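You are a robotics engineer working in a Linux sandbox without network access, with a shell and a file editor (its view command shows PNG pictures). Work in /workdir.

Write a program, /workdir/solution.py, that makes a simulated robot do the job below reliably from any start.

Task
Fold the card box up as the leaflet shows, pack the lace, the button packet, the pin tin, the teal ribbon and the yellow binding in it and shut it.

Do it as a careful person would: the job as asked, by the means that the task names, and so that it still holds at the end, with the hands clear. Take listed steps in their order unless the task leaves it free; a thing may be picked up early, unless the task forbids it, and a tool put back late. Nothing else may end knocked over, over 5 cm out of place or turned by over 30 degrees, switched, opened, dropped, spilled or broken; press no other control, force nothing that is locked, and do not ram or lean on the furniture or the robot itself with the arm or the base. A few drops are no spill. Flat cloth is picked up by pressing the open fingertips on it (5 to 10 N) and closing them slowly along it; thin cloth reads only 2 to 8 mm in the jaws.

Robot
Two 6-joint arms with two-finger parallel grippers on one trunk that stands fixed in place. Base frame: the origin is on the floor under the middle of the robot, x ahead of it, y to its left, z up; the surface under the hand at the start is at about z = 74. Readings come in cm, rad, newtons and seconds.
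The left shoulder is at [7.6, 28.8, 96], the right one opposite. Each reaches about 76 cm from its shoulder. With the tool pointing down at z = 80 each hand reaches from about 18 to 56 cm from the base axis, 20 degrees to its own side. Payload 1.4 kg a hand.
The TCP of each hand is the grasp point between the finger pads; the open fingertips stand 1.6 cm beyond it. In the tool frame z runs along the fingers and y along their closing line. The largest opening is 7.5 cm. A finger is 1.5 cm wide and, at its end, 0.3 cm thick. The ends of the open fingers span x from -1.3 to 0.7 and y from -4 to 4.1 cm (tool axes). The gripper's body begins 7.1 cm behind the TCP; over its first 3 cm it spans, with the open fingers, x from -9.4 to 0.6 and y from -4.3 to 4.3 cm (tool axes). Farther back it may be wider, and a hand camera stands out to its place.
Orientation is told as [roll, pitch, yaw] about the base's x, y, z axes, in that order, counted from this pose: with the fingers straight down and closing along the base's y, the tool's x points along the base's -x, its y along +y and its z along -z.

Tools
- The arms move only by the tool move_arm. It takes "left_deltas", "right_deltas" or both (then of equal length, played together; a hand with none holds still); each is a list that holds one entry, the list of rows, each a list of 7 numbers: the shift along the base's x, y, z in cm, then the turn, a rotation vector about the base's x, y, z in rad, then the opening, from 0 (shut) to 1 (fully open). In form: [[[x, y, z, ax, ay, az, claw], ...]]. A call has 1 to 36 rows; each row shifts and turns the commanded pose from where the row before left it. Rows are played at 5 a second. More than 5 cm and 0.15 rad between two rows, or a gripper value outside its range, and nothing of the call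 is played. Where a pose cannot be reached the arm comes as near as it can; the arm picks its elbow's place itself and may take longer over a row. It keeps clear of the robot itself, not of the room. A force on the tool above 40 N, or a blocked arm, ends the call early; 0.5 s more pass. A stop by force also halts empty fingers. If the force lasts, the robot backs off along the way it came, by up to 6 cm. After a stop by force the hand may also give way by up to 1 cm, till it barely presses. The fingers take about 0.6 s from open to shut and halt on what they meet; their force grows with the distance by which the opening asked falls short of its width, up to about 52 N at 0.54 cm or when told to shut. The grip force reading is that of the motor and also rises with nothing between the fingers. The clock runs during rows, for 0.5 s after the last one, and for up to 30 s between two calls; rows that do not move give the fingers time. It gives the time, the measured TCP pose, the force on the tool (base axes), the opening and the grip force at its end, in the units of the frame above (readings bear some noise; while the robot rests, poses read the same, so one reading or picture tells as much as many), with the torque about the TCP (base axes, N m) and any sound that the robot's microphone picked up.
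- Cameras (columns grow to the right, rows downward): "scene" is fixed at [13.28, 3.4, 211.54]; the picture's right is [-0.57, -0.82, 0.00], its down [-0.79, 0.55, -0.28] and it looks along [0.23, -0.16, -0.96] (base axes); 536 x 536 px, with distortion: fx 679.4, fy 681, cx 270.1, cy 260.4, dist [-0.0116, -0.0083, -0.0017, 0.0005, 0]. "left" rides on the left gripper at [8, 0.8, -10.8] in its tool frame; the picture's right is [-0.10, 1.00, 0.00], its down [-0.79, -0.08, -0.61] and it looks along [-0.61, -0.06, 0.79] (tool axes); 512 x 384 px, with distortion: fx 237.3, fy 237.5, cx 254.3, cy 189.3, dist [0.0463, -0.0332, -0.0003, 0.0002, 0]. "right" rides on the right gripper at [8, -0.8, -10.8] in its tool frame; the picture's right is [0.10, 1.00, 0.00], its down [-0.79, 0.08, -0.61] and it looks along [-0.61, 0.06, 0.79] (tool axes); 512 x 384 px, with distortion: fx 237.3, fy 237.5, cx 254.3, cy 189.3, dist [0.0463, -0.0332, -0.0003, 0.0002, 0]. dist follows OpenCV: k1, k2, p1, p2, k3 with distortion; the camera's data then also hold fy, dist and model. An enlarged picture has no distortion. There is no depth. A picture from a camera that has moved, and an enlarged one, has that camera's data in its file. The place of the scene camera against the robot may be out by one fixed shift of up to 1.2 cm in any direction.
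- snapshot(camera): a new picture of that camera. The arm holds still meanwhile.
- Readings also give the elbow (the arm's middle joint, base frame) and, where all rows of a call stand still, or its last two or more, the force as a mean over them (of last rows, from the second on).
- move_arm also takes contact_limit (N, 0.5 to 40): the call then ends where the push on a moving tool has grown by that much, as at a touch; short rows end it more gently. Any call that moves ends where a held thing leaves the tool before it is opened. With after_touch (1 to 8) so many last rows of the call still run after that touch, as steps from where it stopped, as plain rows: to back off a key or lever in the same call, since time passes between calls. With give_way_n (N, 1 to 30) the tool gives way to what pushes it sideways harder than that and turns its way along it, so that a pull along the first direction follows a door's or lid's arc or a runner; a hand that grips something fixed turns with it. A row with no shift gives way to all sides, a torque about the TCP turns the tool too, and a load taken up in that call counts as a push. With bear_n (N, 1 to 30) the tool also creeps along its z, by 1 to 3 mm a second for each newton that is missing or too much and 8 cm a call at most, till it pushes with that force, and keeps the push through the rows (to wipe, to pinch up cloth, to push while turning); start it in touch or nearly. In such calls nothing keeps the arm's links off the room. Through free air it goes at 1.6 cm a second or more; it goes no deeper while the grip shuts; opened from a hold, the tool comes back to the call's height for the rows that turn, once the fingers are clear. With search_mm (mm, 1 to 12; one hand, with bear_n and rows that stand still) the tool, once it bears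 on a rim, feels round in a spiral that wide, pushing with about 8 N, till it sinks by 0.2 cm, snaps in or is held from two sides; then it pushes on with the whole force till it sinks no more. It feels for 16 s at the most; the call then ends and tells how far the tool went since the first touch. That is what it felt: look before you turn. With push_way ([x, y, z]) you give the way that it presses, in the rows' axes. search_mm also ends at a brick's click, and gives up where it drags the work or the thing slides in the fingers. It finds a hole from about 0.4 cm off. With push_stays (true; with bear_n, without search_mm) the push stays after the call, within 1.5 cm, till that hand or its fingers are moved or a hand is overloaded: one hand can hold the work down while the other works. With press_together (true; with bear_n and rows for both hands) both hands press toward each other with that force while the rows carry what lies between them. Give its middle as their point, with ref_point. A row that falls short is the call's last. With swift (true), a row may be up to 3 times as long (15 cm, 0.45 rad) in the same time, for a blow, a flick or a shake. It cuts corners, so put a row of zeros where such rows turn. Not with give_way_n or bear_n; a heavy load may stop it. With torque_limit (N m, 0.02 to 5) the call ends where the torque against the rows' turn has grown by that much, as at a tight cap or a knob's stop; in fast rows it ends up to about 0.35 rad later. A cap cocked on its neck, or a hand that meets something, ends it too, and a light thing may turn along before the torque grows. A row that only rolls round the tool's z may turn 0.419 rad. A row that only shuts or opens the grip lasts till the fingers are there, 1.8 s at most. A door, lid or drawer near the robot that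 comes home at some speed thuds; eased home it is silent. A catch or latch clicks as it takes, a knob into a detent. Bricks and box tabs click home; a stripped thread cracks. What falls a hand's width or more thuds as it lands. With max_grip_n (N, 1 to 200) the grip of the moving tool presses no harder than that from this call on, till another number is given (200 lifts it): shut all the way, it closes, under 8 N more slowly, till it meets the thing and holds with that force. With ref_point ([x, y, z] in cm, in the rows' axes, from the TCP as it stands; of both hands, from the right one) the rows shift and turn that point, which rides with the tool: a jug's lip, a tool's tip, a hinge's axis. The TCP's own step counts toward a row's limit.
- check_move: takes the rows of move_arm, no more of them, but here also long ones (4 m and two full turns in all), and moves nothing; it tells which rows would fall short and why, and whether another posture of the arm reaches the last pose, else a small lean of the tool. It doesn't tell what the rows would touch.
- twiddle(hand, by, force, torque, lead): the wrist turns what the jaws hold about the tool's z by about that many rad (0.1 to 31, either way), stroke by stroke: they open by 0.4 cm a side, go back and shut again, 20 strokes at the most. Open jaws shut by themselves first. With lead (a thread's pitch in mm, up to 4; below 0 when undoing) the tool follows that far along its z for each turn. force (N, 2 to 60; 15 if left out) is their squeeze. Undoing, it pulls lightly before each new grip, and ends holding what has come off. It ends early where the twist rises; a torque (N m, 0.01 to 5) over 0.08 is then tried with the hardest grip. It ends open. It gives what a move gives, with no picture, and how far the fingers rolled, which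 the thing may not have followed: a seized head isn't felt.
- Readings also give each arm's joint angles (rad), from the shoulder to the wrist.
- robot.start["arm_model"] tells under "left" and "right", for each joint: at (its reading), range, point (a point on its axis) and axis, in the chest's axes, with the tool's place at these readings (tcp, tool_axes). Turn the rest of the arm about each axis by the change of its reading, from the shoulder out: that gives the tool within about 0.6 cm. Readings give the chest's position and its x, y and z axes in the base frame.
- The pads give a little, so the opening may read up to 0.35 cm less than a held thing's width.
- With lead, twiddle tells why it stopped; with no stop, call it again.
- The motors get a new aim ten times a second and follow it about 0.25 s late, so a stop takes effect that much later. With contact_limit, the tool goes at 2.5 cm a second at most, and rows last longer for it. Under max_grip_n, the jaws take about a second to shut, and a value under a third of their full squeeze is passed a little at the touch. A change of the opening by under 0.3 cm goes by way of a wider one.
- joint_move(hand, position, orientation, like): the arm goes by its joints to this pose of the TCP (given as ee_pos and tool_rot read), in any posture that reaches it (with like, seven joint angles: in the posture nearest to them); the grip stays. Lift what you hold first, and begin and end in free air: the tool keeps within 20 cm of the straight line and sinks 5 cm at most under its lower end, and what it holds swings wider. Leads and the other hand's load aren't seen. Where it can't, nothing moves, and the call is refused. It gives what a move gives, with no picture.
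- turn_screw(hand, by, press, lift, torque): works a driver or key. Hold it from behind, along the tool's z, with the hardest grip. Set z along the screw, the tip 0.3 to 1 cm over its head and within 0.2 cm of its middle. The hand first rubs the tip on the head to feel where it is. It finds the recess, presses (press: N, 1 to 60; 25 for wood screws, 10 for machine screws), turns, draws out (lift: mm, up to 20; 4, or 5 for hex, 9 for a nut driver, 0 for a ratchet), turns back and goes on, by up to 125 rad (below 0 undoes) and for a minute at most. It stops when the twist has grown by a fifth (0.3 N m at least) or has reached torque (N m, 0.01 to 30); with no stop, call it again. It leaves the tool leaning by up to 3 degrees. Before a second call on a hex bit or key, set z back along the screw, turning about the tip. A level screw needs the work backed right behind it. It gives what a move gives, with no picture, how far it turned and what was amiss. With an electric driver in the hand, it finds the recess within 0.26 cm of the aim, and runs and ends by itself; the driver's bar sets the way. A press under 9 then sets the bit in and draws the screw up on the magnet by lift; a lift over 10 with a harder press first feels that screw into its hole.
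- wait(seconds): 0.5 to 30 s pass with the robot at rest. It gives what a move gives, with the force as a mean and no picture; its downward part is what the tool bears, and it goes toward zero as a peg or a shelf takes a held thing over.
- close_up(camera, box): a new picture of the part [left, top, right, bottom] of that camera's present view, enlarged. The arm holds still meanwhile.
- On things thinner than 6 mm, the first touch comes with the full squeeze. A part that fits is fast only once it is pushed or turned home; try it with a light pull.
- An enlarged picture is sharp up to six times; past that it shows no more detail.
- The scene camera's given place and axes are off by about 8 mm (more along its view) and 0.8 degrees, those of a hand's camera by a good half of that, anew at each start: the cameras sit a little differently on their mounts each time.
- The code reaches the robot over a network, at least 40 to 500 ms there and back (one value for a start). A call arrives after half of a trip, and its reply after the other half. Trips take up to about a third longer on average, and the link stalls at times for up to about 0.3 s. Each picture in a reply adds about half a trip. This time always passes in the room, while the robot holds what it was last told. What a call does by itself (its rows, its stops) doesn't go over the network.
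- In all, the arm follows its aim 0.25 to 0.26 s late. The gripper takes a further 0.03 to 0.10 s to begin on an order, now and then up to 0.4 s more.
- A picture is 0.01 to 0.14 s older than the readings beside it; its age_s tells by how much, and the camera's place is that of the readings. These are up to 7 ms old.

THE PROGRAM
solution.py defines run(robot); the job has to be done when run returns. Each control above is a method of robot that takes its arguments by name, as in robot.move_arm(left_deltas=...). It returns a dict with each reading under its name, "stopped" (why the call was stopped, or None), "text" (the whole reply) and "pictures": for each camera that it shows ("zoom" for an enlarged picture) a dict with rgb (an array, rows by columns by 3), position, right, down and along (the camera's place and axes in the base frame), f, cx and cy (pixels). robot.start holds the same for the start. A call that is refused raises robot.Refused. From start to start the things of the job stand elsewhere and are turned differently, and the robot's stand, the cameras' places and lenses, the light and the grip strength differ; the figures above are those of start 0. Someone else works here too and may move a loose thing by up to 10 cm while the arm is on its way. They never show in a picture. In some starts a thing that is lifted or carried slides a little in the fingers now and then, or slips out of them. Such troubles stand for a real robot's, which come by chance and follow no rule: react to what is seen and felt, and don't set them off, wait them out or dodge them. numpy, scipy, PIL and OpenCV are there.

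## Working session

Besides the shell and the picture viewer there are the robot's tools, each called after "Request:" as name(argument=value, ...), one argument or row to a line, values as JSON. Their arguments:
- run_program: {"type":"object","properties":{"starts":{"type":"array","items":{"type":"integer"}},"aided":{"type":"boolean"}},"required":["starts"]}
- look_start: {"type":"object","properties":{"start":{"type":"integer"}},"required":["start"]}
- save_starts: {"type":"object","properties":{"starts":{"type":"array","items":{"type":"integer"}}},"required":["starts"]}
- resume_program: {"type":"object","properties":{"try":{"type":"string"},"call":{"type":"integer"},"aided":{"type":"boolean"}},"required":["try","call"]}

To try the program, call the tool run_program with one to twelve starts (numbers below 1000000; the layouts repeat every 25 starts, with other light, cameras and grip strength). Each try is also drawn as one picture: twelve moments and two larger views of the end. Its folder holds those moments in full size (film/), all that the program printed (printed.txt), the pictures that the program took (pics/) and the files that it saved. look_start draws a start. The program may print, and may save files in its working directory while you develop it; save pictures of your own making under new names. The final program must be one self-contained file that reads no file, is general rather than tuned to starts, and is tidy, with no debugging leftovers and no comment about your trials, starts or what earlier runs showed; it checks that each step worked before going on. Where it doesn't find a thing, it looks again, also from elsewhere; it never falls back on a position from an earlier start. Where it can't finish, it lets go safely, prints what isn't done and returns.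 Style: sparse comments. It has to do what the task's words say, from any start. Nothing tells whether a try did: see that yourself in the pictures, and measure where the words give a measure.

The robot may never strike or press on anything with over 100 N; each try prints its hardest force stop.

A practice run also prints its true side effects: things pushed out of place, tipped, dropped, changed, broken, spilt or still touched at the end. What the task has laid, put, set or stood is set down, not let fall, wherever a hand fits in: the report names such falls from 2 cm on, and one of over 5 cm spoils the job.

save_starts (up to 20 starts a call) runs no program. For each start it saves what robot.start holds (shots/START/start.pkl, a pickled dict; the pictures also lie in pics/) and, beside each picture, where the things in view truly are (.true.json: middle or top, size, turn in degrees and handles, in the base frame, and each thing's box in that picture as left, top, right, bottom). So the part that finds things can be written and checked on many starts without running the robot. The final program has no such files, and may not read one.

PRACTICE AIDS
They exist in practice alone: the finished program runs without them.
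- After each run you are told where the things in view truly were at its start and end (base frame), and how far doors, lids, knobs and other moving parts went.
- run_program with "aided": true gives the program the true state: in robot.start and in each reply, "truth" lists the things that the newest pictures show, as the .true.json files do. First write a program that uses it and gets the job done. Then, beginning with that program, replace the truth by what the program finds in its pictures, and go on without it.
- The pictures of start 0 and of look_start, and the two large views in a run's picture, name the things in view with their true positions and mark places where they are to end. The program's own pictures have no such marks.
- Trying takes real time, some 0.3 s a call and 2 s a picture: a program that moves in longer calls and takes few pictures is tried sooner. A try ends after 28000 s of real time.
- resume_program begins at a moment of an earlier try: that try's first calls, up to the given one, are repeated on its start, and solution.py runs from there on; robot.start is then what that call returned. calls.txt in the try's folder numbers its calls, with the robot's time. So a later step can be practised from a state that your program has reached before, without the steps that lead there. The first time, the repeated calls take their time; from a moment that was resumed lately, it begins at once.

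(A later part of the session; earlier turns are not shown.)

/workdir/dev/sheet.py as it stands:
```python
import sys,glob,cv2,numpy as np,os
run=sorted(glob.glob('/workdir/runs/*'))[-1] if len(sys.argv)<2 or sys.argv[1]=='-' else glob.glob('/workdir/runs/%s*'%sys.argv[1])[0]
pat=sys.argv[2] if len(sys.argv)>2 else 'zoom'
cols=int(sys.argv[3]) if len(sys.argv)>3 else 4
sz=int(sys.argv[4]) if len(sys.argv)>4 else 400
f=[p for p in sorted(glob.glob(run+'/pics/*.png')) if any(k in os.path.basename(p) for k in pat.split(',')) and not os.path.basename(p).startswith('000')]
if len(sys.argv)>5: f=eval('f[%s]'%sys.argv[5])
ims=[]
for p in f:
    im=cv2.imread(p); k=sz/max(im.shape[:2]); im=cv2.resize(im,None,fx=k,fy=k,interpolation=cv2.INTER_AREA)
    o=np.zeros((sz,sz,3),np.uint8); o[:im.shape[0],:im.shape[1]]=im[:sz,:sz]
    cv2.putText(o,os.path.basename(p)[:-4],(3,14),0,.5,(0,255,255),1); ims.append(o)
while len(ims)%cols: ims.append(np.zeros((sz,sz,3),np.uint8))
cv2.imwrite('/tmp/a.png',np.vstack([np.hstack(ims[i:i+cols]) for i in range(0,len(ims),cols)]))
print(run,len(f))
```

```bash
cd /workdir && cut -c1-210 runs/081_start6/log.txt | grep -v '^  \.' | head -190
```

```text
sighted [True, True, True]
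== found | call 9 t12 cpu3 (49.2 -11.8 12) 
slid [-0.74  0.26 -0.11]
slid [0.21 0.1  0.11]
sighted [True, True, True]
== slid | call 25 t47 cpu4 (41.5 -8.7 7) 
slid [-0.62  0.29  0.01]
slid [0.2  0.13 0.08]
sighted [True, True, True]
== slid | call 41 t79 cpu6 (38.7 -7.6 4) 
slid [-0.01 -0.2  -0.02]
slid [0.21 0.   0.05]
sighted [True, True, True]
== slid | call 57 t111 cpu9 (38.3 -7.6 3) 
slid [-0.04 -0.17 -0.01]
slid [ 0.65 -0.02  0.04]
sighted [True, True, True]
== slid | call 73 t143 cpu12 (38.1 -7.6 2) 
  cal left True [-1.46  0.03 -1.28  1.94  0.64  1.83] [ 0.17 -0.48 -0.25]
   touch 0.01 [ 0.49 -0.89 -2.36]
  cal left True [-0.86  0.52 -0.29  0.66  0.69  2.69] [ 0.3  -0.35 -1.06]
  cal left True [-0.68  0.6  -0.32  0.63  0.71  3.16] [ 0.25 -0.26 -1.13]
   touch -0.22 [ 0.57 -1.14 -4.81]
  cal left True [-0.72  0.5  -0.18  0.57  0.63  3.16] [ 0.21 -0.2  -1.13]
   touch -0.08 [ 0.01  0.27 -2.94]
  cal right True [ 0.27  0.16 -0.02 -1.01 -1.51 -1.53] [0.08 0.23 1.62]
  cal right True [-0.45 -0.08  0.35 -0.96 -1.83 -1.73] [0.41 0.23 1.6 ]
   touch -0.05 [ 1.31  1.42 -4.23]
  cal right True [-0.28 -0.03  0.24 -0.91 -1.88 -1.54] [0.35 0.17 1.54]
  cal right True [-0.36 -0.1   0.37 -1.1  -2.05 -1.59] [0.38 0.2  1.57]
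   touch 0.03 [ 0.3   0.98 -3.65]
  cal right True [-0.35 -0.11  0.4  -1.13 -2.04 -1.58] [0.4  0.23 1.57]
   look1 mis 0.00 off [0.05 0.38] 1.3 
== calibrated | call 115 t257 cpu26 (38.1 -7.6 2) 
pair right [4, -1, 20, -23.1, 0] hold [11.19  4.71  1.75] [ 0.06 -0.47 -0.88] room 3.6 merit 4.1
pin l tip [10.47  4.73 -0.08] F [ -2.26   0.08 -15.56] w0.00 lag0.11 9.9 (38.1 -7.6 2) fW0 fF0 fB0
slide r tip [-13.24   4.16  -0.86] F [ 6.97  0.42 -0.05] w7.51 lag0.11 5.3 (38.1 -7.6 2) fW0 fF0 fB0
up r tip [-13.11   4.28   1.15] F [ 7.69 -0.33  1.81] w7.51 lag0.12 6.0 (38.2 -7.6 3 tilt(5, 74.9)) fW5 fF0 fB0
up r tip [-12.73   4.24   4.7 ] F [8.12 0.04 0.28] w7.51 lag0.14 6.1 (38.4 -7.6 3 tilt(13, 76.3)) fW13 fF0 fB0
up r tip [-12.08   4.2    8.26] F [ 8.06  0.5  -2.64] w7.51 lag0.15 5.8 (38.9 -7.6 3 tilt(23, 77.7)) fW23 fF0 fB0
up r tip [-11.13   4.17  11.29] F [ 7.76  0.43 -3.23] w7.51 lag0.15 5.6 (39.5 -7.6 3 tilt(31, 78.9)) fW31 fF0 fB0
pair right [5, -1, -20, 4.8, 14] hold [-3.76  0.19  1.8 ] [ 0.29 -0.37 -0.88] room 3.0 merit -1.8
pin l tip [-3.31  0.72  0.07] F [  2.16  -0.17 -16.59] w0.00 lag0.15 9.9 (38.3 -7.8 3) fW8 fF0 fB0?
touch r tip [15.2  -4.49  0.04] F [ 0.76  1.1  -2.7 ] w7.50 lag0.02 0.8 (38.3 -7.8 3) fW8 fF0 fB0
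slide r tip [13.68 -4.57  0.05] F [-4.66  0.46 -2.29] w7.51 lag0.11 4.1 (38.3 -7.8 3) fW9 fF0 fB0
press r tip [ 6.19 -4.41  2.47] F [-4.17 -0.05 -6.72] w3.58 lag0.13 6.1 (38.2 -7.7 3) fW138 fF-5 fB0?
press r tip [ 5.76 -4.49  2.1 ] F [ -5.25  -0.08 -10.47] w3.60 lag0.18 8.4 (38.2 -7.7 3) fW142 fF-14 fB0?
press r tip [ 5.49 -4.59  1.82] F [ -5.43   0.15 -14.76] w3.60 lag0.19 9.9 (38.2 -7.7 3) fW145 fF-22 fB0?
press r tip [ 5.36 -4.57  1.66] F [ -4.56   0.19 -17.57] w3.59 lag0.16 10.1 (38.2 -7.7 3) fW148 fF-30 fB0?
   look2 mis 0.00 off [0.02 0.28] 0.4 
== wall far wall | call 169 t382 cpu29 (38.2 -7.7 3) nW1? fW86? fF-17 fB-17? fw1
pair right [-5, 1, -20, 4.8, 14] hold [ 3.44 -4.65  1.9 ] [-0.04 -0.47 -0.88] room 1.8 merit 0.5
pin l tip [ 2.54 -4.52  0.09] F [ -1.49   0.01 -16.41] w0.00 lag0.13 9.9 (38.2 -7.7 3) nW1 nF0 nB0?
slide r tip [-13.69  -4.96  -0.86] F [ 5.2   2.54 -4.19] w7.52 lag0.11 4.4 (38.2 -7.7 3) nW0 nF0 nB0
press r tip [-6.29 -4.78  2.68] F [ 4.13 -0.07 -6.57] w3.54 lag0.11 3.0 (38.4 -7.7 3) nW137 nF-4 nB-4
press r tip [-6.04 -4.8   2.41] F [  5.3   -0.24 -10.3 ] w3.55 lag0.13 3.9 (38.4 -7.7 3) nW142 nF-13 nB-13
press r tip [-5.87 -4.84  2.12] F [  5.76  -0.19 -14.65] w3.55 lag0.17 4.3 (38.4 -7.7 3) nW146 nF-25 nB-25
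press r tip [-5.71 -4.88  1.8 ] F [  5.51  -0.2  -19.  ] w3.57 lag0.21 4.7 (38.4 -7.7 3) nW152 nF-42 nB-47
   look3 mis 0.00 off [0.1  0.38] 0.3 
== wall near wall | call 203 t463 cpu37 (38.3 -7.6 3) nW87 fW86 nF-20 fF-17 nB-21 fB-17? fw1?
pair left [75, 5, 15] hold [-4.  -6.   1.9] [ 0.  0. -1.] room 4.3 merit 8.5
pin r tip [-3.82 -5.89  0.17] F [ -0.09  -0.06 -14.72] w0.03 lag0.06 2.6 (38.3 -7.6 3) fB-17
ear l tip [3.62 9.51 1.72] F [ 0.84 -2.64 -1.79] w4.97 lag0.02 1.1 (38.3 -7.6 3) fB89
pair left [0, 0, 15] hold [-0.38 -6.26  1.93] [-0.11  0.22 -0.97] room 4.0 merit 6.4
pin r tip [ 0.35 -5.96  0.1 ] F [ -0.13  -0.15 -14.55] w0.03 lag0.08 3.6 (38.3 -7.6 3) fB46
ear l tip [8.31 4.29 2.7 ] F [ 0.99 -1.57 -1.65] w0.00 lag0.02 0.7 (38.3 -7.6 3) fB160
   look4 mis 0.00 off [0.1  0.38] 0.4 
== fold_ear far back ear | call 230 t530 cpu40 (38.3 -7.6 3) nW87 fW76? nF-20 fF-17? nB-21? fB85? fw1
pair left [75, 12, 15] hold [ 4.  -6.   1.9] [ 0.  0. -1.] room 4.7 merit 7.2
pin r tip [ 4.24 -5.72  0.15] F [ -0.11  -0.32 -14.51] w0.03 lag0.07 3.9 (38.3 -7.6 3) nB-21
ear l tip [-2.8   5.46  3.68] F [ 1.77 -2.22 -2.5 ] w4.98 lag0.02 0.9 (38.3 -7.6 3) nB96
pair left [0, 0, 15] hold [ 0.  -6.   1.9] [ 0.  0. -1.] room 4.7 merit 5.1
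pin r tip [ 0.25 -5.73  0.19] F [ -0.05  -0.38 -14.71] w0.03 lag0.07 3.1 (38.3 -7.6 3) nB49
ear l tip [-5.15  4.55  2.83] F [ 1.46 -2.77 -4.66] w0.00 lag0.02 1.0 (38.3 -7.6 3) nB164
   look5 mis 0.00 off [0.1  0.28] 0.1 
== fold_ear near back ear | call 257 t597 cpu43 (38.3 -7.6 3) nW79 fW76 nF-20 fF-17 nB88 fB85? fw1?
pair right [75, 12, 15] hold [0.  6.  1.9] [ 0.  0. -1.] room 4.4 merit 8.3
pin l tip [-0.11  6.47  0.2 ] F [  0.14  -0.24 -14.67] w0.00 lag0.09 4.5 (38.3 -7.6 3) nF-20
ear r tip [-5.42 -4.96  3.38] F [-0.08  1.93 -0.78] w4.96 lag0.02 0.7 (38.3 -7.6 3) nF95
pair right [0, 0, 15] hold [0.39 5.99 1.95] [ 0.   -0.24 -0.97] room 4.5 merit 6.7
pin l tip [-0.13  6.48  0.16] F [  0.18  -0.2  -14.38] w0.00 lag0.08 5.0 (38.3 -7.6 3) nF49
ear r tip [-7.61 -4.02  2.64] F [-0.66  0.93 -0.1 ] w0.00 lag0.01 0.5 (38.3 -7.6 3) nF159
   look6 mis 0.00 off [0.1  0.33] 0.3 
== fold_ear near front ear | call 285 t670 cpu46 (38.3 -7.6 3) nW75 fW76 nF85 fF-17 nB88 fB85? fw1?
pair right [-75, 5, 15] hold [0.41 6.39 1.9 ] [ 0.01 -0.47 -0.88] room 4.0 merit 7.0
pin l tip [-0.26  6.66  0.1 ] F [  0.2   -0.21 -14.47] w0.00 lag0.09 6.2 (38.3 -7.6 3) fF-17
ear r tip [ 3.62 -7.56  1.8 ] F [-0.47  1.13  1.32] w5.02 lag0.02 0.9 (38.3 -7.6 3) fF99
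pair right [0, 5, 0] hold [-4.37  5.81  1.86] [ 0.24 -0.01 -0.97] room 3.5 merit 5.5
pin l tip [-4.53  6.22  0.24] F [  0.63  -0.08 -14.63] w0.00 lag0.08 4.9 (38.3 -7.6 3) fF50
ear r tip [ 8.25 -4.59  2.46] F [0.24 0.86 0.35] w0.00 lag0.02 0.7 (38.3 -7.6 3) fF160
   look7 mis 0.00 off [0.1  0.33] 0.4 
== fold_ear far front ear | call 313 t745 cpu48 (38.3 -7.6 3) nW75 fW75 nF85 fF85 nB88 fB85? fw1?
pair left  hold [  2.  -10.    1.9] [ 0.  0. -1.] room 4.1 merit 6.7
pin r tip [  2.26 -10.12   0.06] F [ -0.1   -0.37 -19.52] w0.00 lag0.09 4.4 (38.3 -7.6 3) F-0
took l tip [-9.08  5.48  4.17] F [ 0.35 -1.1  -2.43] w0.31 lag0.04 0.4 (38.3 -7.6 2) F0
tipped l tip [-9.    3.21 10.12] F [-0.92 -2.45  5.31] w0.28 lag0.05 3.6 (38.4 -8.5 2 tilt(27, 77.9)) F27
pair right [1.5, 1, 10, 10, 38] hold [-2.   7.   1.9] [ 0.  0. -1.] room 4.1 merit 6.9
pin l tip [-2.37  7.28  0.04] F [  0.55  -1.95 -23.26] w0.00 lag0.12 6.5 (38.3 -7.6 2) F6
touch r tip [ -0.54 -19.45  -0.03] F [ 0.35  2.12 -4.91] w7.49 lag0.03 0.9 (38.3 -7.6 2) F6
slide r tip [ -1.51 -16.74   0.23] F [-0.03  2.28 -1.07] w7.50 lag0.02 0.8 (38.3 -7.6 2) F8
stand near wall 1.8618597229197813
stand r tip [-8.93 -4.31  3.5 ] F [ 3.09 -0.44  0.73] w3.52 lag0.07 2.7 (38.3 -7.6 2) F47
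stand far wall -1.41692643116398
NOTE ['the left forearm leant on something, up to 5 N']
NOTE ['right hand out of reach, approached as far as the arm can: row 2 (row 2: the arm would meet the other arm; short by 0.8 cm and 0.017 rad)']
stand r tip [11.14 -4.35  2.95] F [0. 0. 0.] w3.48 lag0.00 0.0 (38.3 -7.6 3) F47
NOTE ['right hand out of reach, approached as far as the arm can: row 1 (row 1: the arm would meet the other arm; short by 1.1 cm and 0.017 rad)']
NOTE ['left hand out of reach, approached as far as the arm can: row 1 (row 1: the arm would meet the other arm; short by 0.8 cm and 0.017 rad)']
   look8 mis 0.43 off [ 2.65 -2.4 ] -6.8 nW-33 fW+46 nF-85 fF-114 nB-29 fB-83 F+11 T-7
NOTE ["left hand out of reach, approached as far as the arm can: row 3 (row 3: the arm would meet the robot's body; short by 0.9 cm and 0.052 rad)"]
NOTE ["left hand out of reach, approached as far as the arm can: row 2 (row 2: the arm would meet the robot's body; short by 0.5 cm and 0.035 rad)"]
NOTE ["left hand out of reach, approached as far as the arm can: row 2 (row 2: the arm would meet the robot's body; short by 0.9 cm and 0.07 rad)"]
GIVEN UP the left hand cannot get where it is needed
```

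```bash
cd /workdir && cut -c1-200 runs/081_start19/log.txt | grep -v '^  cal\|touch -\|touch 0' | head -130
```

```text
sighted [True, True, True]
== found | call 23 t50 cpu5 (52.6 -19.3 -19) 
   seen lace [2.23 0.06] -80
   seen lace [1.39 0.19] -1
   seen lace [1.21 0.55] -4
low l tip [-13.3   38.8    0.57] F [ 1.25  0.14 -5.03] w7.51 lag0.03 1.3 (52.6 -19.3 -19) 
  picked lace 5.68 of 5.0, level 0.57
   look1 mis 0.00 off [-1.29 -1.28] 0.3 
== cleared lace | call 44 t84 cpu7 (52.6 -19.3 -19) 
   seen lace [2.32 0.18] -69
   seen lace [ 1.49 -0.05] -1
   seen lace [1.4  0.39] 1
low l tip [-13.3   38.63   0.58] F [ 0.71  0.2  -3.29] w7.49 lag0.02 0.9 (52.6 -19.3 -19) 
  picked lace 5.71 of 5.0, level 0.58
   look2 mis 0.00 off [-1.29 -1.28] 0.3 
== cleared lace | call 64 t118 cpu8 (52.6 -19.3 -19) 
   seen lace [ 2.7  -0.17] -88
   seen lace [1.53 0.17] 0
   seen lace [1.49 0.59] -6
low l tip [-13.5   38.99   0.58] F [ 0.89  0.07 -3.42] w7.47 lag0.02 0.9 (52.6 -19.3 -19) 
  picked lace 5.12 of 5.0, level 0.58
put l tip [-15.8   48.75   0.96] F [ 0.06  0.03 -0.28] w4.96 lag0.00 0.1 (52.6 -19.3 -19) 
   look3 mis 0.00 off [-1.29 -1.28] 0.4 
== cleared lace | call 91 t161 cpu10 (52.6 -19.3 -19) 
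slid [-0.81  0.54 -0.6 ]
slid [0.26 0.41 0.2 ]
sighted [True, True, True]
== slid | call 107 t197 cpu12 (42.5 -10.3 -7) 
slid [ 0.06 -0.12  0.06]
slid [-0.1   0.49  0.01]
sighted [True, True, True]
== slid | call 123 t229 cpu15 (39.8 -8.3 -1) 
slid [ 0.18 -0.13  0.01]
slid [ 0.19 -0.11 -0.02]
sighted [True, True, True]
== slid | call 139 t260 cpu18 (39.5 -7.9 1) 
   look4 mis 0.01 off [-1.39 -0.73] -2.2 
== calibrated | call 182 t371 cpu32 (39.5 -7.9 1) 
pair left [4, 1, 30, -23.1, 0] hold [11.07  3.23  1.75] [ 0.12  0.45 -0.88] room 3.5 merit 3.4
pin r tip [ 9.2  2.8 -0.2] F [ -1.63  -0.27 -15.58] w0.00 lag0.12 9.8 (39.5 -7.9 1) fW0 fF0 fB0
slide l tip [-14.5    3.79  -0.96] F [6.86 0.05 0.63] w7.47 lag0.10 5.2 (39.5 -7.9 1) fW0 fF0 fB0
up l tip [-14.43   3.61   0.9 ] F [7.5  1.58 3.29] w7.47 lag0.12 6.0 (39.5 -7.9 0 tilt(4, 74.9)) fW4 fF0 fB0
up l tip [-14.18   3.68   4.36] F [7.98 1.02 2.06] w7.47 lag0.11 6.1 (39.8 -7.9 0 tilt(13, 76.2)) fW13 fF0 fB0
up l tip [-13.56   3.89   7.64] F [8.3  0.75 0.56] w7.47 lag0.12 6.0 (40.2 -7.9 1 tilt(21, 77.5)) fW21 fF0 fB0
up l tip [-12.58   3.83  11.05] F [ 7.97  0.01 -2.15] w7.47 lag0.11 5.5 (40.9 -7.9 1 tilt(31, 78.8)) fW31 fF0 fB0
pair right [5, 1, 30, 4.8, 14] hold [-6.05 -4.48  1.91] [ 0.23 -0.06 -0.97] room 1.2 merit 1.7
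pin l tip [-7.83 -5.52  0.2 ] F [  2.42   0.22 -22.17] w0.00 lag0.13 9.8 (39.5 -7.9 0) fW8 fF0 fB1?
touch r tip [13.96 -5.97  0.01] F [ 0.6   0.47 -2.35] w7.48 lag0.01 0.8 (39.5 -7.9 0) fW8 fF0 fB1
slide r tip [12.1  -5.96  0.01] F [-4.48 -0.2  -2.  ] w7.49 lag0.12 4.5 (39.5 -7.9 0) fW8 fF0 fB1
  . r tip [12.06 -5.99  0.63] F [-4.68 -0.04  1.53] w7.49 lag0.11 3.4 (39.5 -7.9 0) fW14 fF0 fB1
  . r tip [11.95 -5.94  1.14] F [-4.88 -0.08  1.16] w7.49 lag0.11 3.7 (39.5 -7.9 0 tilt(1, 74.2)) fW18 fF0 fB1
  . r tip [11.86 -5.94  1.4 ] F [-5.28 -0.33  1.11] w7.09 lag0.12 4.1 (39.5 -7.9 0 tilt(1, 74.3)) fW20 fF0 fB1
  . r tip [11.63 -6.16  2.01] F [-4.89 -0.33  1.27] w6.08 lag0.11 3.7 (39.5 -7.9 1 tilt(2, 74.4)) fW23 fF0 fB1
  . r tip [11.52 -6.16  2.69] F [-4.94 -0.33  1.33] w5.03 lag0.12 3.7 (39.5 -7.9 1 tilt(4, 74.6)) fW24 fF0 fB1
  . r tip [11.44 -5.94  3.98] F [-5.33 -0.09  0.48] w3.56 lag0.12 4.3 (39.4 -7.9 0 tilt(7, 75.0)) fW24 fF0 fB1
  . r tip [11.14 -5.87  4.41] F [-7.51 -0.15 -0.52] w3.61 lag0.18 6.5 (39.4 -7.9 0 tilt(8, 75.1)) fW28 fF0 fB1
  . r tip [ 7.64 -5.86  3.58] F [-6.19 -0.32 -1.13] w3.57 lag0.17 5.8 (39.4 -7.9 0) fW89 fF0 fB1
  . r tip [ 4.94 -5.9   2.72] F [-4.43 -0.7  -1.15] w3.57 lag0.11 4.5 (39.4 -7.9 0) fW135 fF-1 fB1?
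   look5 mis 0.03 off [-1.24 -0.53] -1.3 
== wall far wall | call 225 t466 cpu36 (35.3 -7.2 -8) nW1? fW70
slid [ 0.03  0.1  -0.02]
slid [ 0.45  0.09 -0.05]
   look6 mis 0.03 off [-1.25 -0.7 ] -1.3 
== slide 1 | call 240 t495 cpu37 (36.9 -7.1 -5) nW1? fW70 fw1?
slid [ 0.09  0.07 -0.01]
slid [-0.   -0.19 -0.03]
   look7 mis 0.03 off [-1.3  -0.65] -2.4 
== slide 1 | call 255 t522 cpu38 (37.4 -7.2 -3) fW70 fw1?
pair left [0, 1, 30, 4.8, 14] hold [ 3.37 -0.73  1.75] [ 0.09  0.46 -0.88] room 1.1 merit 0.6
pin r tip [ 1.19 -1.32 -0.24] F [ -1.21   0.45 -21.21] w0.00 lag0.17 9.4 (37.4 -7.2 -3) nW1 nF-0 nB0
NOTE ["left hand out of reach, approached as far as the arm can: row 2 (row 2: the arm would meet the robot's body; short by 1.0 cm and 0.0 rad)"]
slide l tip [-14.62  -0.08  -0.9 ] F [ 4.13 -0.43 -0.28] w7.53 lag0.06 3.1 (37.4 -7.2 -3) nW-1 nF-0 nB0
  . l tip [-14.58  -0.14  -0.73] F [4.13 0.22 3.75] w7.53 lag0.08 4.5 (37.4 -7.2 -3) nW0 nF-0 nB0
  . l tip [-14.57  -0.14  -0.22] F [4.21 0.5  4.52] w7.53 lag0.08 4.7 (37.4 -7.2 -3) nW6 nF-0 nB0
  . l tip [-14.42  -0.12   0.2 ] F [3.84 1.36 5.63] w7.25 lag0.06 4.4 (37.4 -7.2 -3) nW11 nF-0 nB0
  . l tip [-14.6    0.02   1.15] F [3.57 1.66 6.18] w6.21 lag0.06 4.2 (37.4 -7.2 -3) nW12 nF-0 nB0
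  . l tip [-11.18  -1.36   4.19] F [-0.12  0.4   1.33] w4.99 lag0.01 0.5 (37.4 -7.2 -3) nW-0 nF-0 nB0
   look8 mis 0.03 off [-1.3 -0.6] -2.4 
== wall near wall | call 276 t569 cpu46 (37.4 -7.2 -3) fW70 fw1?
pair left [5, 1, 30, 4.8, 14] hold [ 3.34 -0.45  1.9 ] [ 0.09  0.46 -0.88] room 3.3 merit -1.4
pin r tip [ 1.01 -1.23 -0.22] F [ -1.04   0.26 -20.86] w0.00 lag0.12 9.4 (37.4 -7.2 -3) nW-0 nF-0? nB0
slide l tip [-14.42   4.86  -0.97] F [3.97 0.14 0.91] w7.51 lag0.07 3.2 (37.4 -7.2 -3) nW-0 nF-0? nB0
  . l tip [-14.49   4.56  -0.74] F [4.1  0.69 4.52] w7.51 lag0.08 4.5 (37.4 -7.2 -4) nW2 nF-0? nB0
  . l tip [-14.45   4.57  -0.28] F [3.99 1.42 6.33] w7.51 lag0.08 4.8 (37.4 -7.2 -4) nW7 nF-0? nB0
  . l tip [-14.24   4.6    0.31] F [3.57 1.95 6.86] w7.22 lag0.07 4.4 (37.4 -7.2 -4) nW14 nF-0? nB0
  . l tip [-13.36   4.28   1.95] F [2.   1.01 4.16] w6.14 lag0.03 2.8 (37.5 -7.1 -4) nW-0 nF-0? nB0
  . l tip [-11.64   3.59   3.6 ] F [-0.59  1.01  2.88] w4.98 lag0.01 0.6 (37.5 -7.1 -4) nW-0 nF-0? nB0
   look9 mis 0.02 off [-1.25 -0.7 ] -1.7 
== wall near wall | call 297 t614 cpu53 (37.4 -7.1 -4) fW70 fw1?
slid [ 0.24  0.11 -0.04]
slid [-0.2  -0.24 -0.05]
   look10 mis 0.02 off [-1.3 -0.6] -1.8 
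== slide 2 | call 312 t643 cpu54 (37.8 -7.2 -3) fW69 fw1?
GIVEN UP wall near wall does not succeed
```

View /workdir/runs/081_start6/film.png

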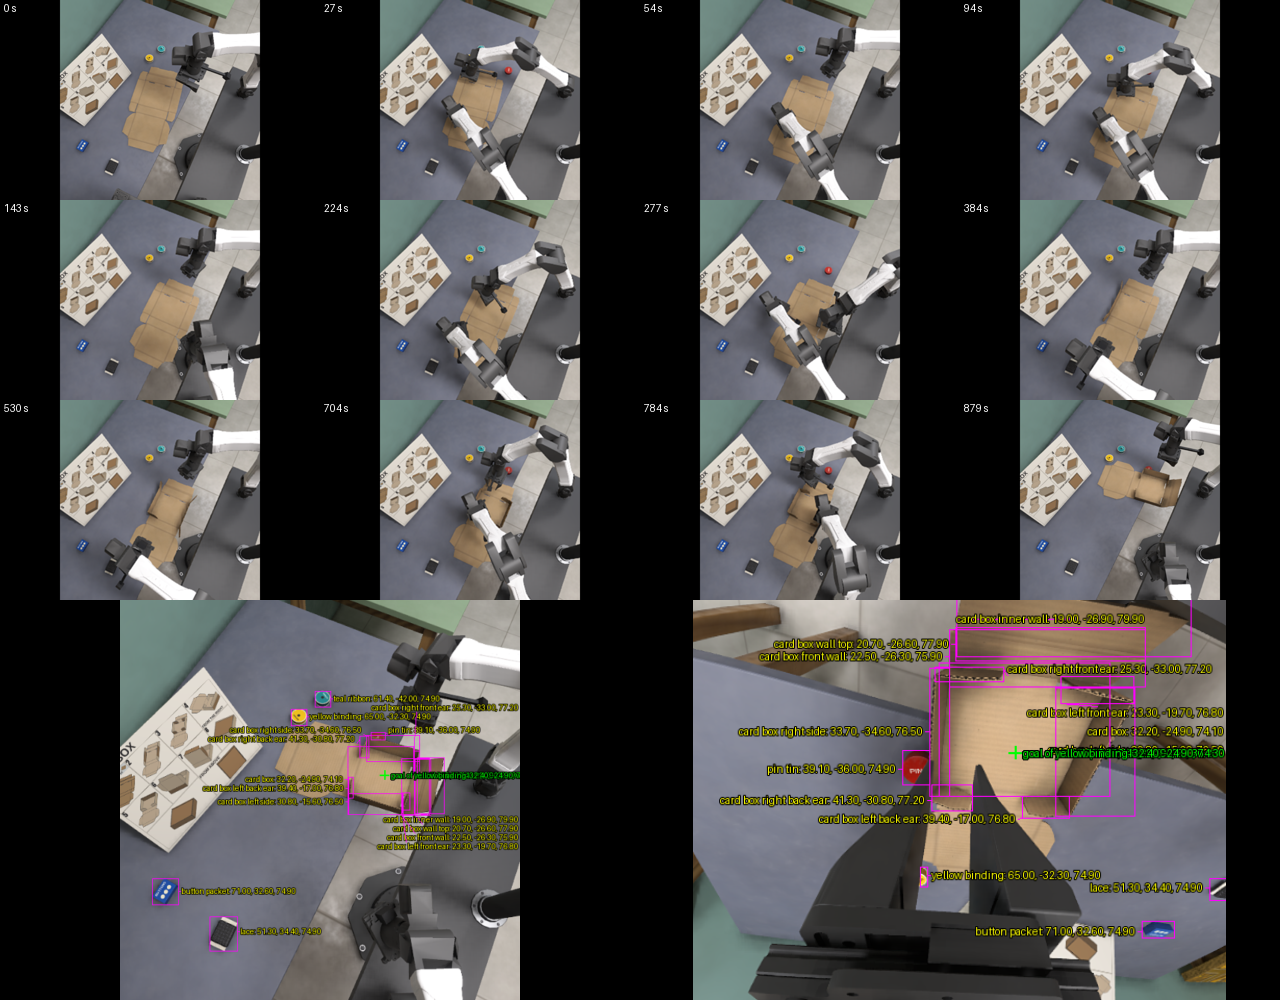

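```bash
cd /workdir && tail -22 runs/081_start6/calls.txt | cut -c1-200; grep 'cal \|touch -\|touch 0' runs/081_start19/log.txt | cut -c1-150
```

```text
352 829.4 s move_arm
353 831.1 s move_arm
354 835.1 s move_arm
355 837.3 s move_arm
356 839.1 s move_arm
357 847.6 s move_arm
358 850.8 s move_arm
359 852.3 s move_arm
360 853.5 s move_arm
361 854.7 s move_arm
362 858.2 s move_arm
363 861.0 s move_arm
364 861.5 s close_up
365 862.3 s snapshot
366 863.1 s snapshot
367 864.8 s snapshot
368 868.8 s move_arm
369 872.7 s move_arm
370 874.1 s move_arm
371 876.0 s move_arm
372 877.4 s move_arm
373 879.0 s move_arm
  cal left True [ 1.29 -0.81 -0.52  1.    2.26 -1.81] [-0.12 -0.04 -0.23]
  cal left True [ 1.62 -0.65 -0.22  0.45  2.48 -1.66] [ 0.18 -0.01 -0.34]
  cal right True [-2.24  1.64  0.22  2.77 -0.16  3.21] [0.12 0.1  0.23]
  cal right True [-2.65  1.35  0.2   3.37  0.02  2.78] [0.13 0.23 0.64]
  cal left True [ 2.33  1.15 -0.02 -1.41  1.92 -2.71] [ 0.04  0.77 -1.63]
   touch -0.74 [ 0.78 -1.23 -3.03]
  cal left True [ 2.35  1.22 -0.05 -1.38  1.92 -2.84] [ 0.07  0.77 -1.63]
  cal left True [ 2.46  0.81 -0.5  -0.48  1.94 -2.3 ] [ 0.13  0.5  -1.26]
   touch -0.22 [ 0.2  -0.59 -2.37]
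  cal left True [ 2.34  0.44 -0.14 -0.42  1.78 -2.21] [ 0.1   0.5  -1.22]
   touch 0.09 [ 0.43  0.2  -3.93]
  cal right True [-1.83  0.1   0.49  4.58  0.55  4.9 ] [-0.07 -0.06  1.08]
  cal right True [-2.    0.14  0.73  4.45  0.55  4.91] [-0.01 -0.02  0.98]
   touch 0.01 [ 1.45  1.53 -4.23]
  cal right True [-1.83  0.25  0.57  4.61  0.68  5.05] [-0.06 -0.1   0.96]
  cal right True [-1.93  0.28  0.57  4.56  0.54  4.94] [-0.02 -0.07  0.97]
   touch -0.01 [ 0.53  0.91 -3.47]
  cal right True [-1.95  0.24  0.66  4.48  0.54  4.9 ] [ 0.01 -0.04  0.96]
```

```bash
cd /workdir && grep -n '^  \.' runs/081_start6/log.txt | cut -c1-140 | head -32; ls runs/081_start19/pics | grep png | head -40 | tr '\n' ' '; python3 dev/sheet.py 081_start19 left 4 400 '4:12'
```

```text
46:  . r tip [13.6  -4.55  0.67] F [-4.38  0.91  1.43] w7.51 lag0.10 3.0 (38.3 -7.8 3) fW16 fF0 fB0
47:  . r tip [13.48 -4.51  1.09] F [-4.68  1.06  1.23] w7.51 lag0.10 3.2 (38.3 -7.8 3) fW20 fF0 fB0
48:  . r tip [13.32 -4.55  1.3 ] F [-5.13  0.93  1.26] w7.06 lag0.12 3.5 (38.3 -7.8 3) fW24 fF0 fB0
49:  . r tip [13.21 -4.54  1.58] F [-5.17  0.5   2.69] w6.09 lag0.13 3.4 (38.3 -7.8 3) fW26 fF0 fB0
50:  . r tip [12.95 -4.58  2.65] F [-4.98  0.96  2.03] w5.05 lag0.13 3.3 (38.3 -7.8 3 tilt(2, 74.3)) fW32 fF0 fB0
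51:  . r tip [11.81 -4.63  3.73] F [-4.29  1.54  1.32] w3.56 lag0.11 3.0 (38.2 -7.7 3 tilt(1, 74.3)) fW54 fF0 fB0
52:  . r tip [10.28 -4.66  4.1 ] F [-4.17  2.32 -1.1 ] w3.56 lag0.09 3.5 (38.2 -7.7 3) fW74 fF0 fB0?
53:  . r tip [ 8.63 -4.37  3.85] F [-3.45  2.11 -2.62] w3.55 lag0.09 3.4 (38.2 -7.7 3) fW96 fF0 fB0?
54:  . r tip [ 7.76 -4.27  3.5 ] F [-3.01  1.84 -3.83] w3.55 lag0.08 3.6 (38.2 -7.7 3) fW110 fF0 fB0?
55:  . r tip [ 6.53 -4.35  2.8 ] F [-2.42  1.21 -3.66] w3.55 lag0.08 3.2 (38.2 -7.7 3) fW132 fF-0 fB0?
56:  . r tip [ 6.43 -4.34  2.67] F [-2.4  0.7 -4. ] w3.55 lag0.08 3.5 (38.2 -7.7 3) fW135 fF-1 fB0?
57:  . r tip [ 6.42 -4.36  2.65] F [-2.62  0.23 -3.08] w3.57 lag0.09 3.3 (38.2 -7.7 3) fW135 fF-1 fB0?
67:  . r tip [-13.68  -4.86  -0.7 ] F [5.01 0.42 2.39] w7.52 lag0.13 5.2 (38.2 -7.7 3) nW2 nF0 nB0
68:  . r tip [-13.58  -4.9   -0.1 ] F [5.58 1.25 1.03] w7.52 lag0.14 5.6 (38.2 -7.7 3) nW9 nF0 nB0
69:  . r tip [-13.42  -4.9    0.38] F [5.56 0.39 2.02] w7.07 lag0.13 5.6 (38.2 -7.7 3) nW15 nF0 nB0
70:  . r tip [-13.16  -4.91   1.49] F [4.87 0.59 1.47] w5.99 lag0.11 4.8 (38.3 -7.7 3) nW29 nF0 nB0
71:  . r tip [-12.51  -4.85   2.46] F [4.09 0.14 2.44] w5.01 lag0.10 4.3 (38.3 -7.7 3) nW42 nF0 nB0
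72:  . r tip [-11.75  -4.83   3.25] F [4.28 1.39 0.57] w3.58 lag0.10 4.1 (38.4 -7.7 3) nW56 nF0 nB0
73:  . r tip [-10.21  -4.71   3.89] F [ 4.94  2.52 -3.01] w3.58 lag0.11 3.9 (38.4 -7.7 3) nW77 nF0 nB0
74:  . r tip [-8.61 -4.66  3.85] F [ 4.14  1.78 -2.79] w3.54 lag0.09 3.1 (38.4 -7.7 3) nW97 nF0 nB0
75:  . r tip [-7.69 -4.68  3.61] F [ 3.55  1.63 -3.77] w3.54 lag0.08 2.5 (38.4 -7.7 3) nW112 nF0 nB0
76:  . r tip [-7.03 -4.68  3.29] F [ 2.95  1.26 -4.47] w3.54 lag0.07 2.0 (38.4 -7.7 3) nW124 nF0 nB0
77:  . r tip [-6.49 -4.73  2.83] F [ 2.38  1.12 -5.42] w3.54 lag0.06 1.6 (38.4 -7.7 3) nW134 nF-0 nB-0
78:  . r tip [-6.49 -4.71  2.84] F [ 2.26  0.96 -5.19] w3.54 lag0.06 1.6 (38.4 -7.7 3) nW134 nF-0 nB-0
125:  . r tip [ -1.37 -16.76   1.44] F [0.25 0.76 1.17] w7.50 lag0.02 0.6 (38.3 -7.6 2) F13
126:  . r tip [ -1.17 -16.76   2.51] F [0.3  1.08 0.77] w7.50 lag0.02 0.7 (38.3 -7.6 2) F17
127:  . r tip [ -1.12 -16.44   3.31] F [0.17 0.78 2.03] w7.01 lag0.02 0.8 (38.3 -7.6 2) F20
128:  . r tip [ -1.06 -15.85   4.44] F [0.33 1.42 1.97] w6.01 lag0.02 1.1 (38.3 -7.6 2 tilt(1, 74.2)) F24
129:  . r tip [ -0.94 -14.81   5.47] F [0.46 2.39 1.37] w5.03 lag0.03 1.3 (38.3 -7.6 2) F32
130:  . r tip [ -0.72 -12.35   6.97] F [0.25 2.6  0.43] w3.52 lag0.03 1.2 (38.3 -7.6 2) F51
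131:  . r tip [-0.67 -9.88  7.62] F [-0.34  2.01  1.07] w3.52 lag0.03 1.1 (38.3 -7.6 2) F70
132:  . r tip [-0.73 -7.66  7.94] F [-0.52  1.75  0.31] w3.52 lag0.03 0.9 (38.3 -7.6 2) F87
000_left.png 000_right.png 000_scene.png 001_scene.png 002_left.png 003_right.png 007_zoom.png 009_left.png 010_right.png 011_scene.png 013_left.png 016_left.png 018_right.png 021_right.png 026_zoom.png 027_left.png 028_right.png 029_scene.png 030_scene.png 032_left.png 035_left.png 037_left.png 052_zoom.png 053_left.png 054_right.png 055_scene.png 056_scene.png 058_left.png 061_left.png 064_left.png 076_zoom.png 077_left.png 079_right.png 080_scene.png 081_scene.png 083_left.png 085_left.png 088_left.png 108_zoom.png 109_left.png /workdir/runs/081_start19 8
```

View /tmp/a.png

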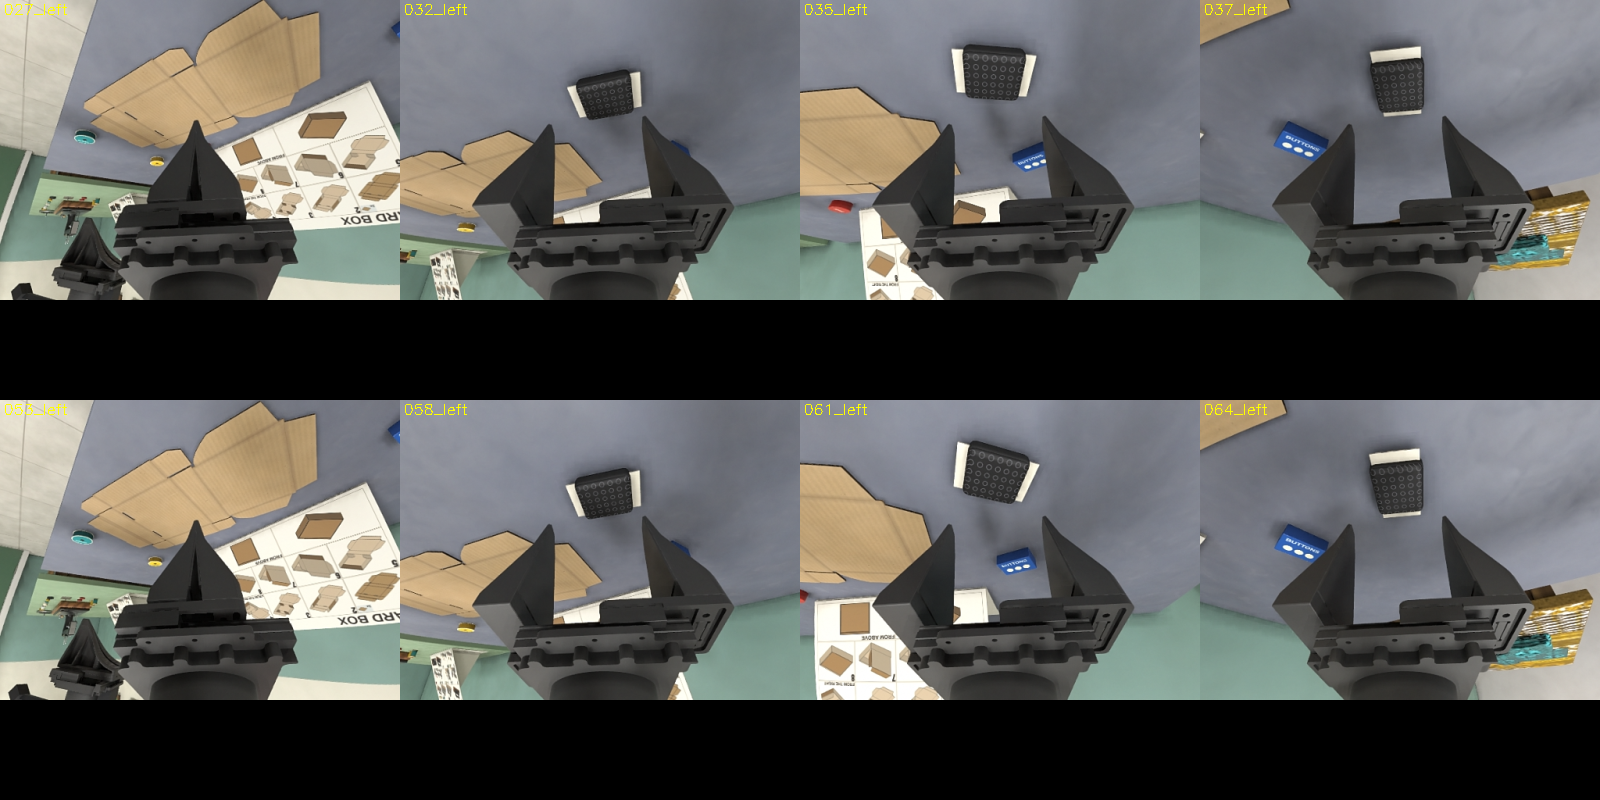

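```bash
cd /workdir && python3 -c "
import cv2,numpy as np
d='runs/081_start19/pics/'
ims=[cv2.resize(cv2.imread(d+n)[y:y+130,x:x+150],None,fx=3,fy=3,interpolation=cv2.INTER_CUBIC) for n,x,y in (('032_left.png',185,55),('035_left.png',175,30),('037_left.png',178,40))]
cv2.imwrite('/tmp/a.png',np.hstack(ims))"
```

```text
(no output)
```

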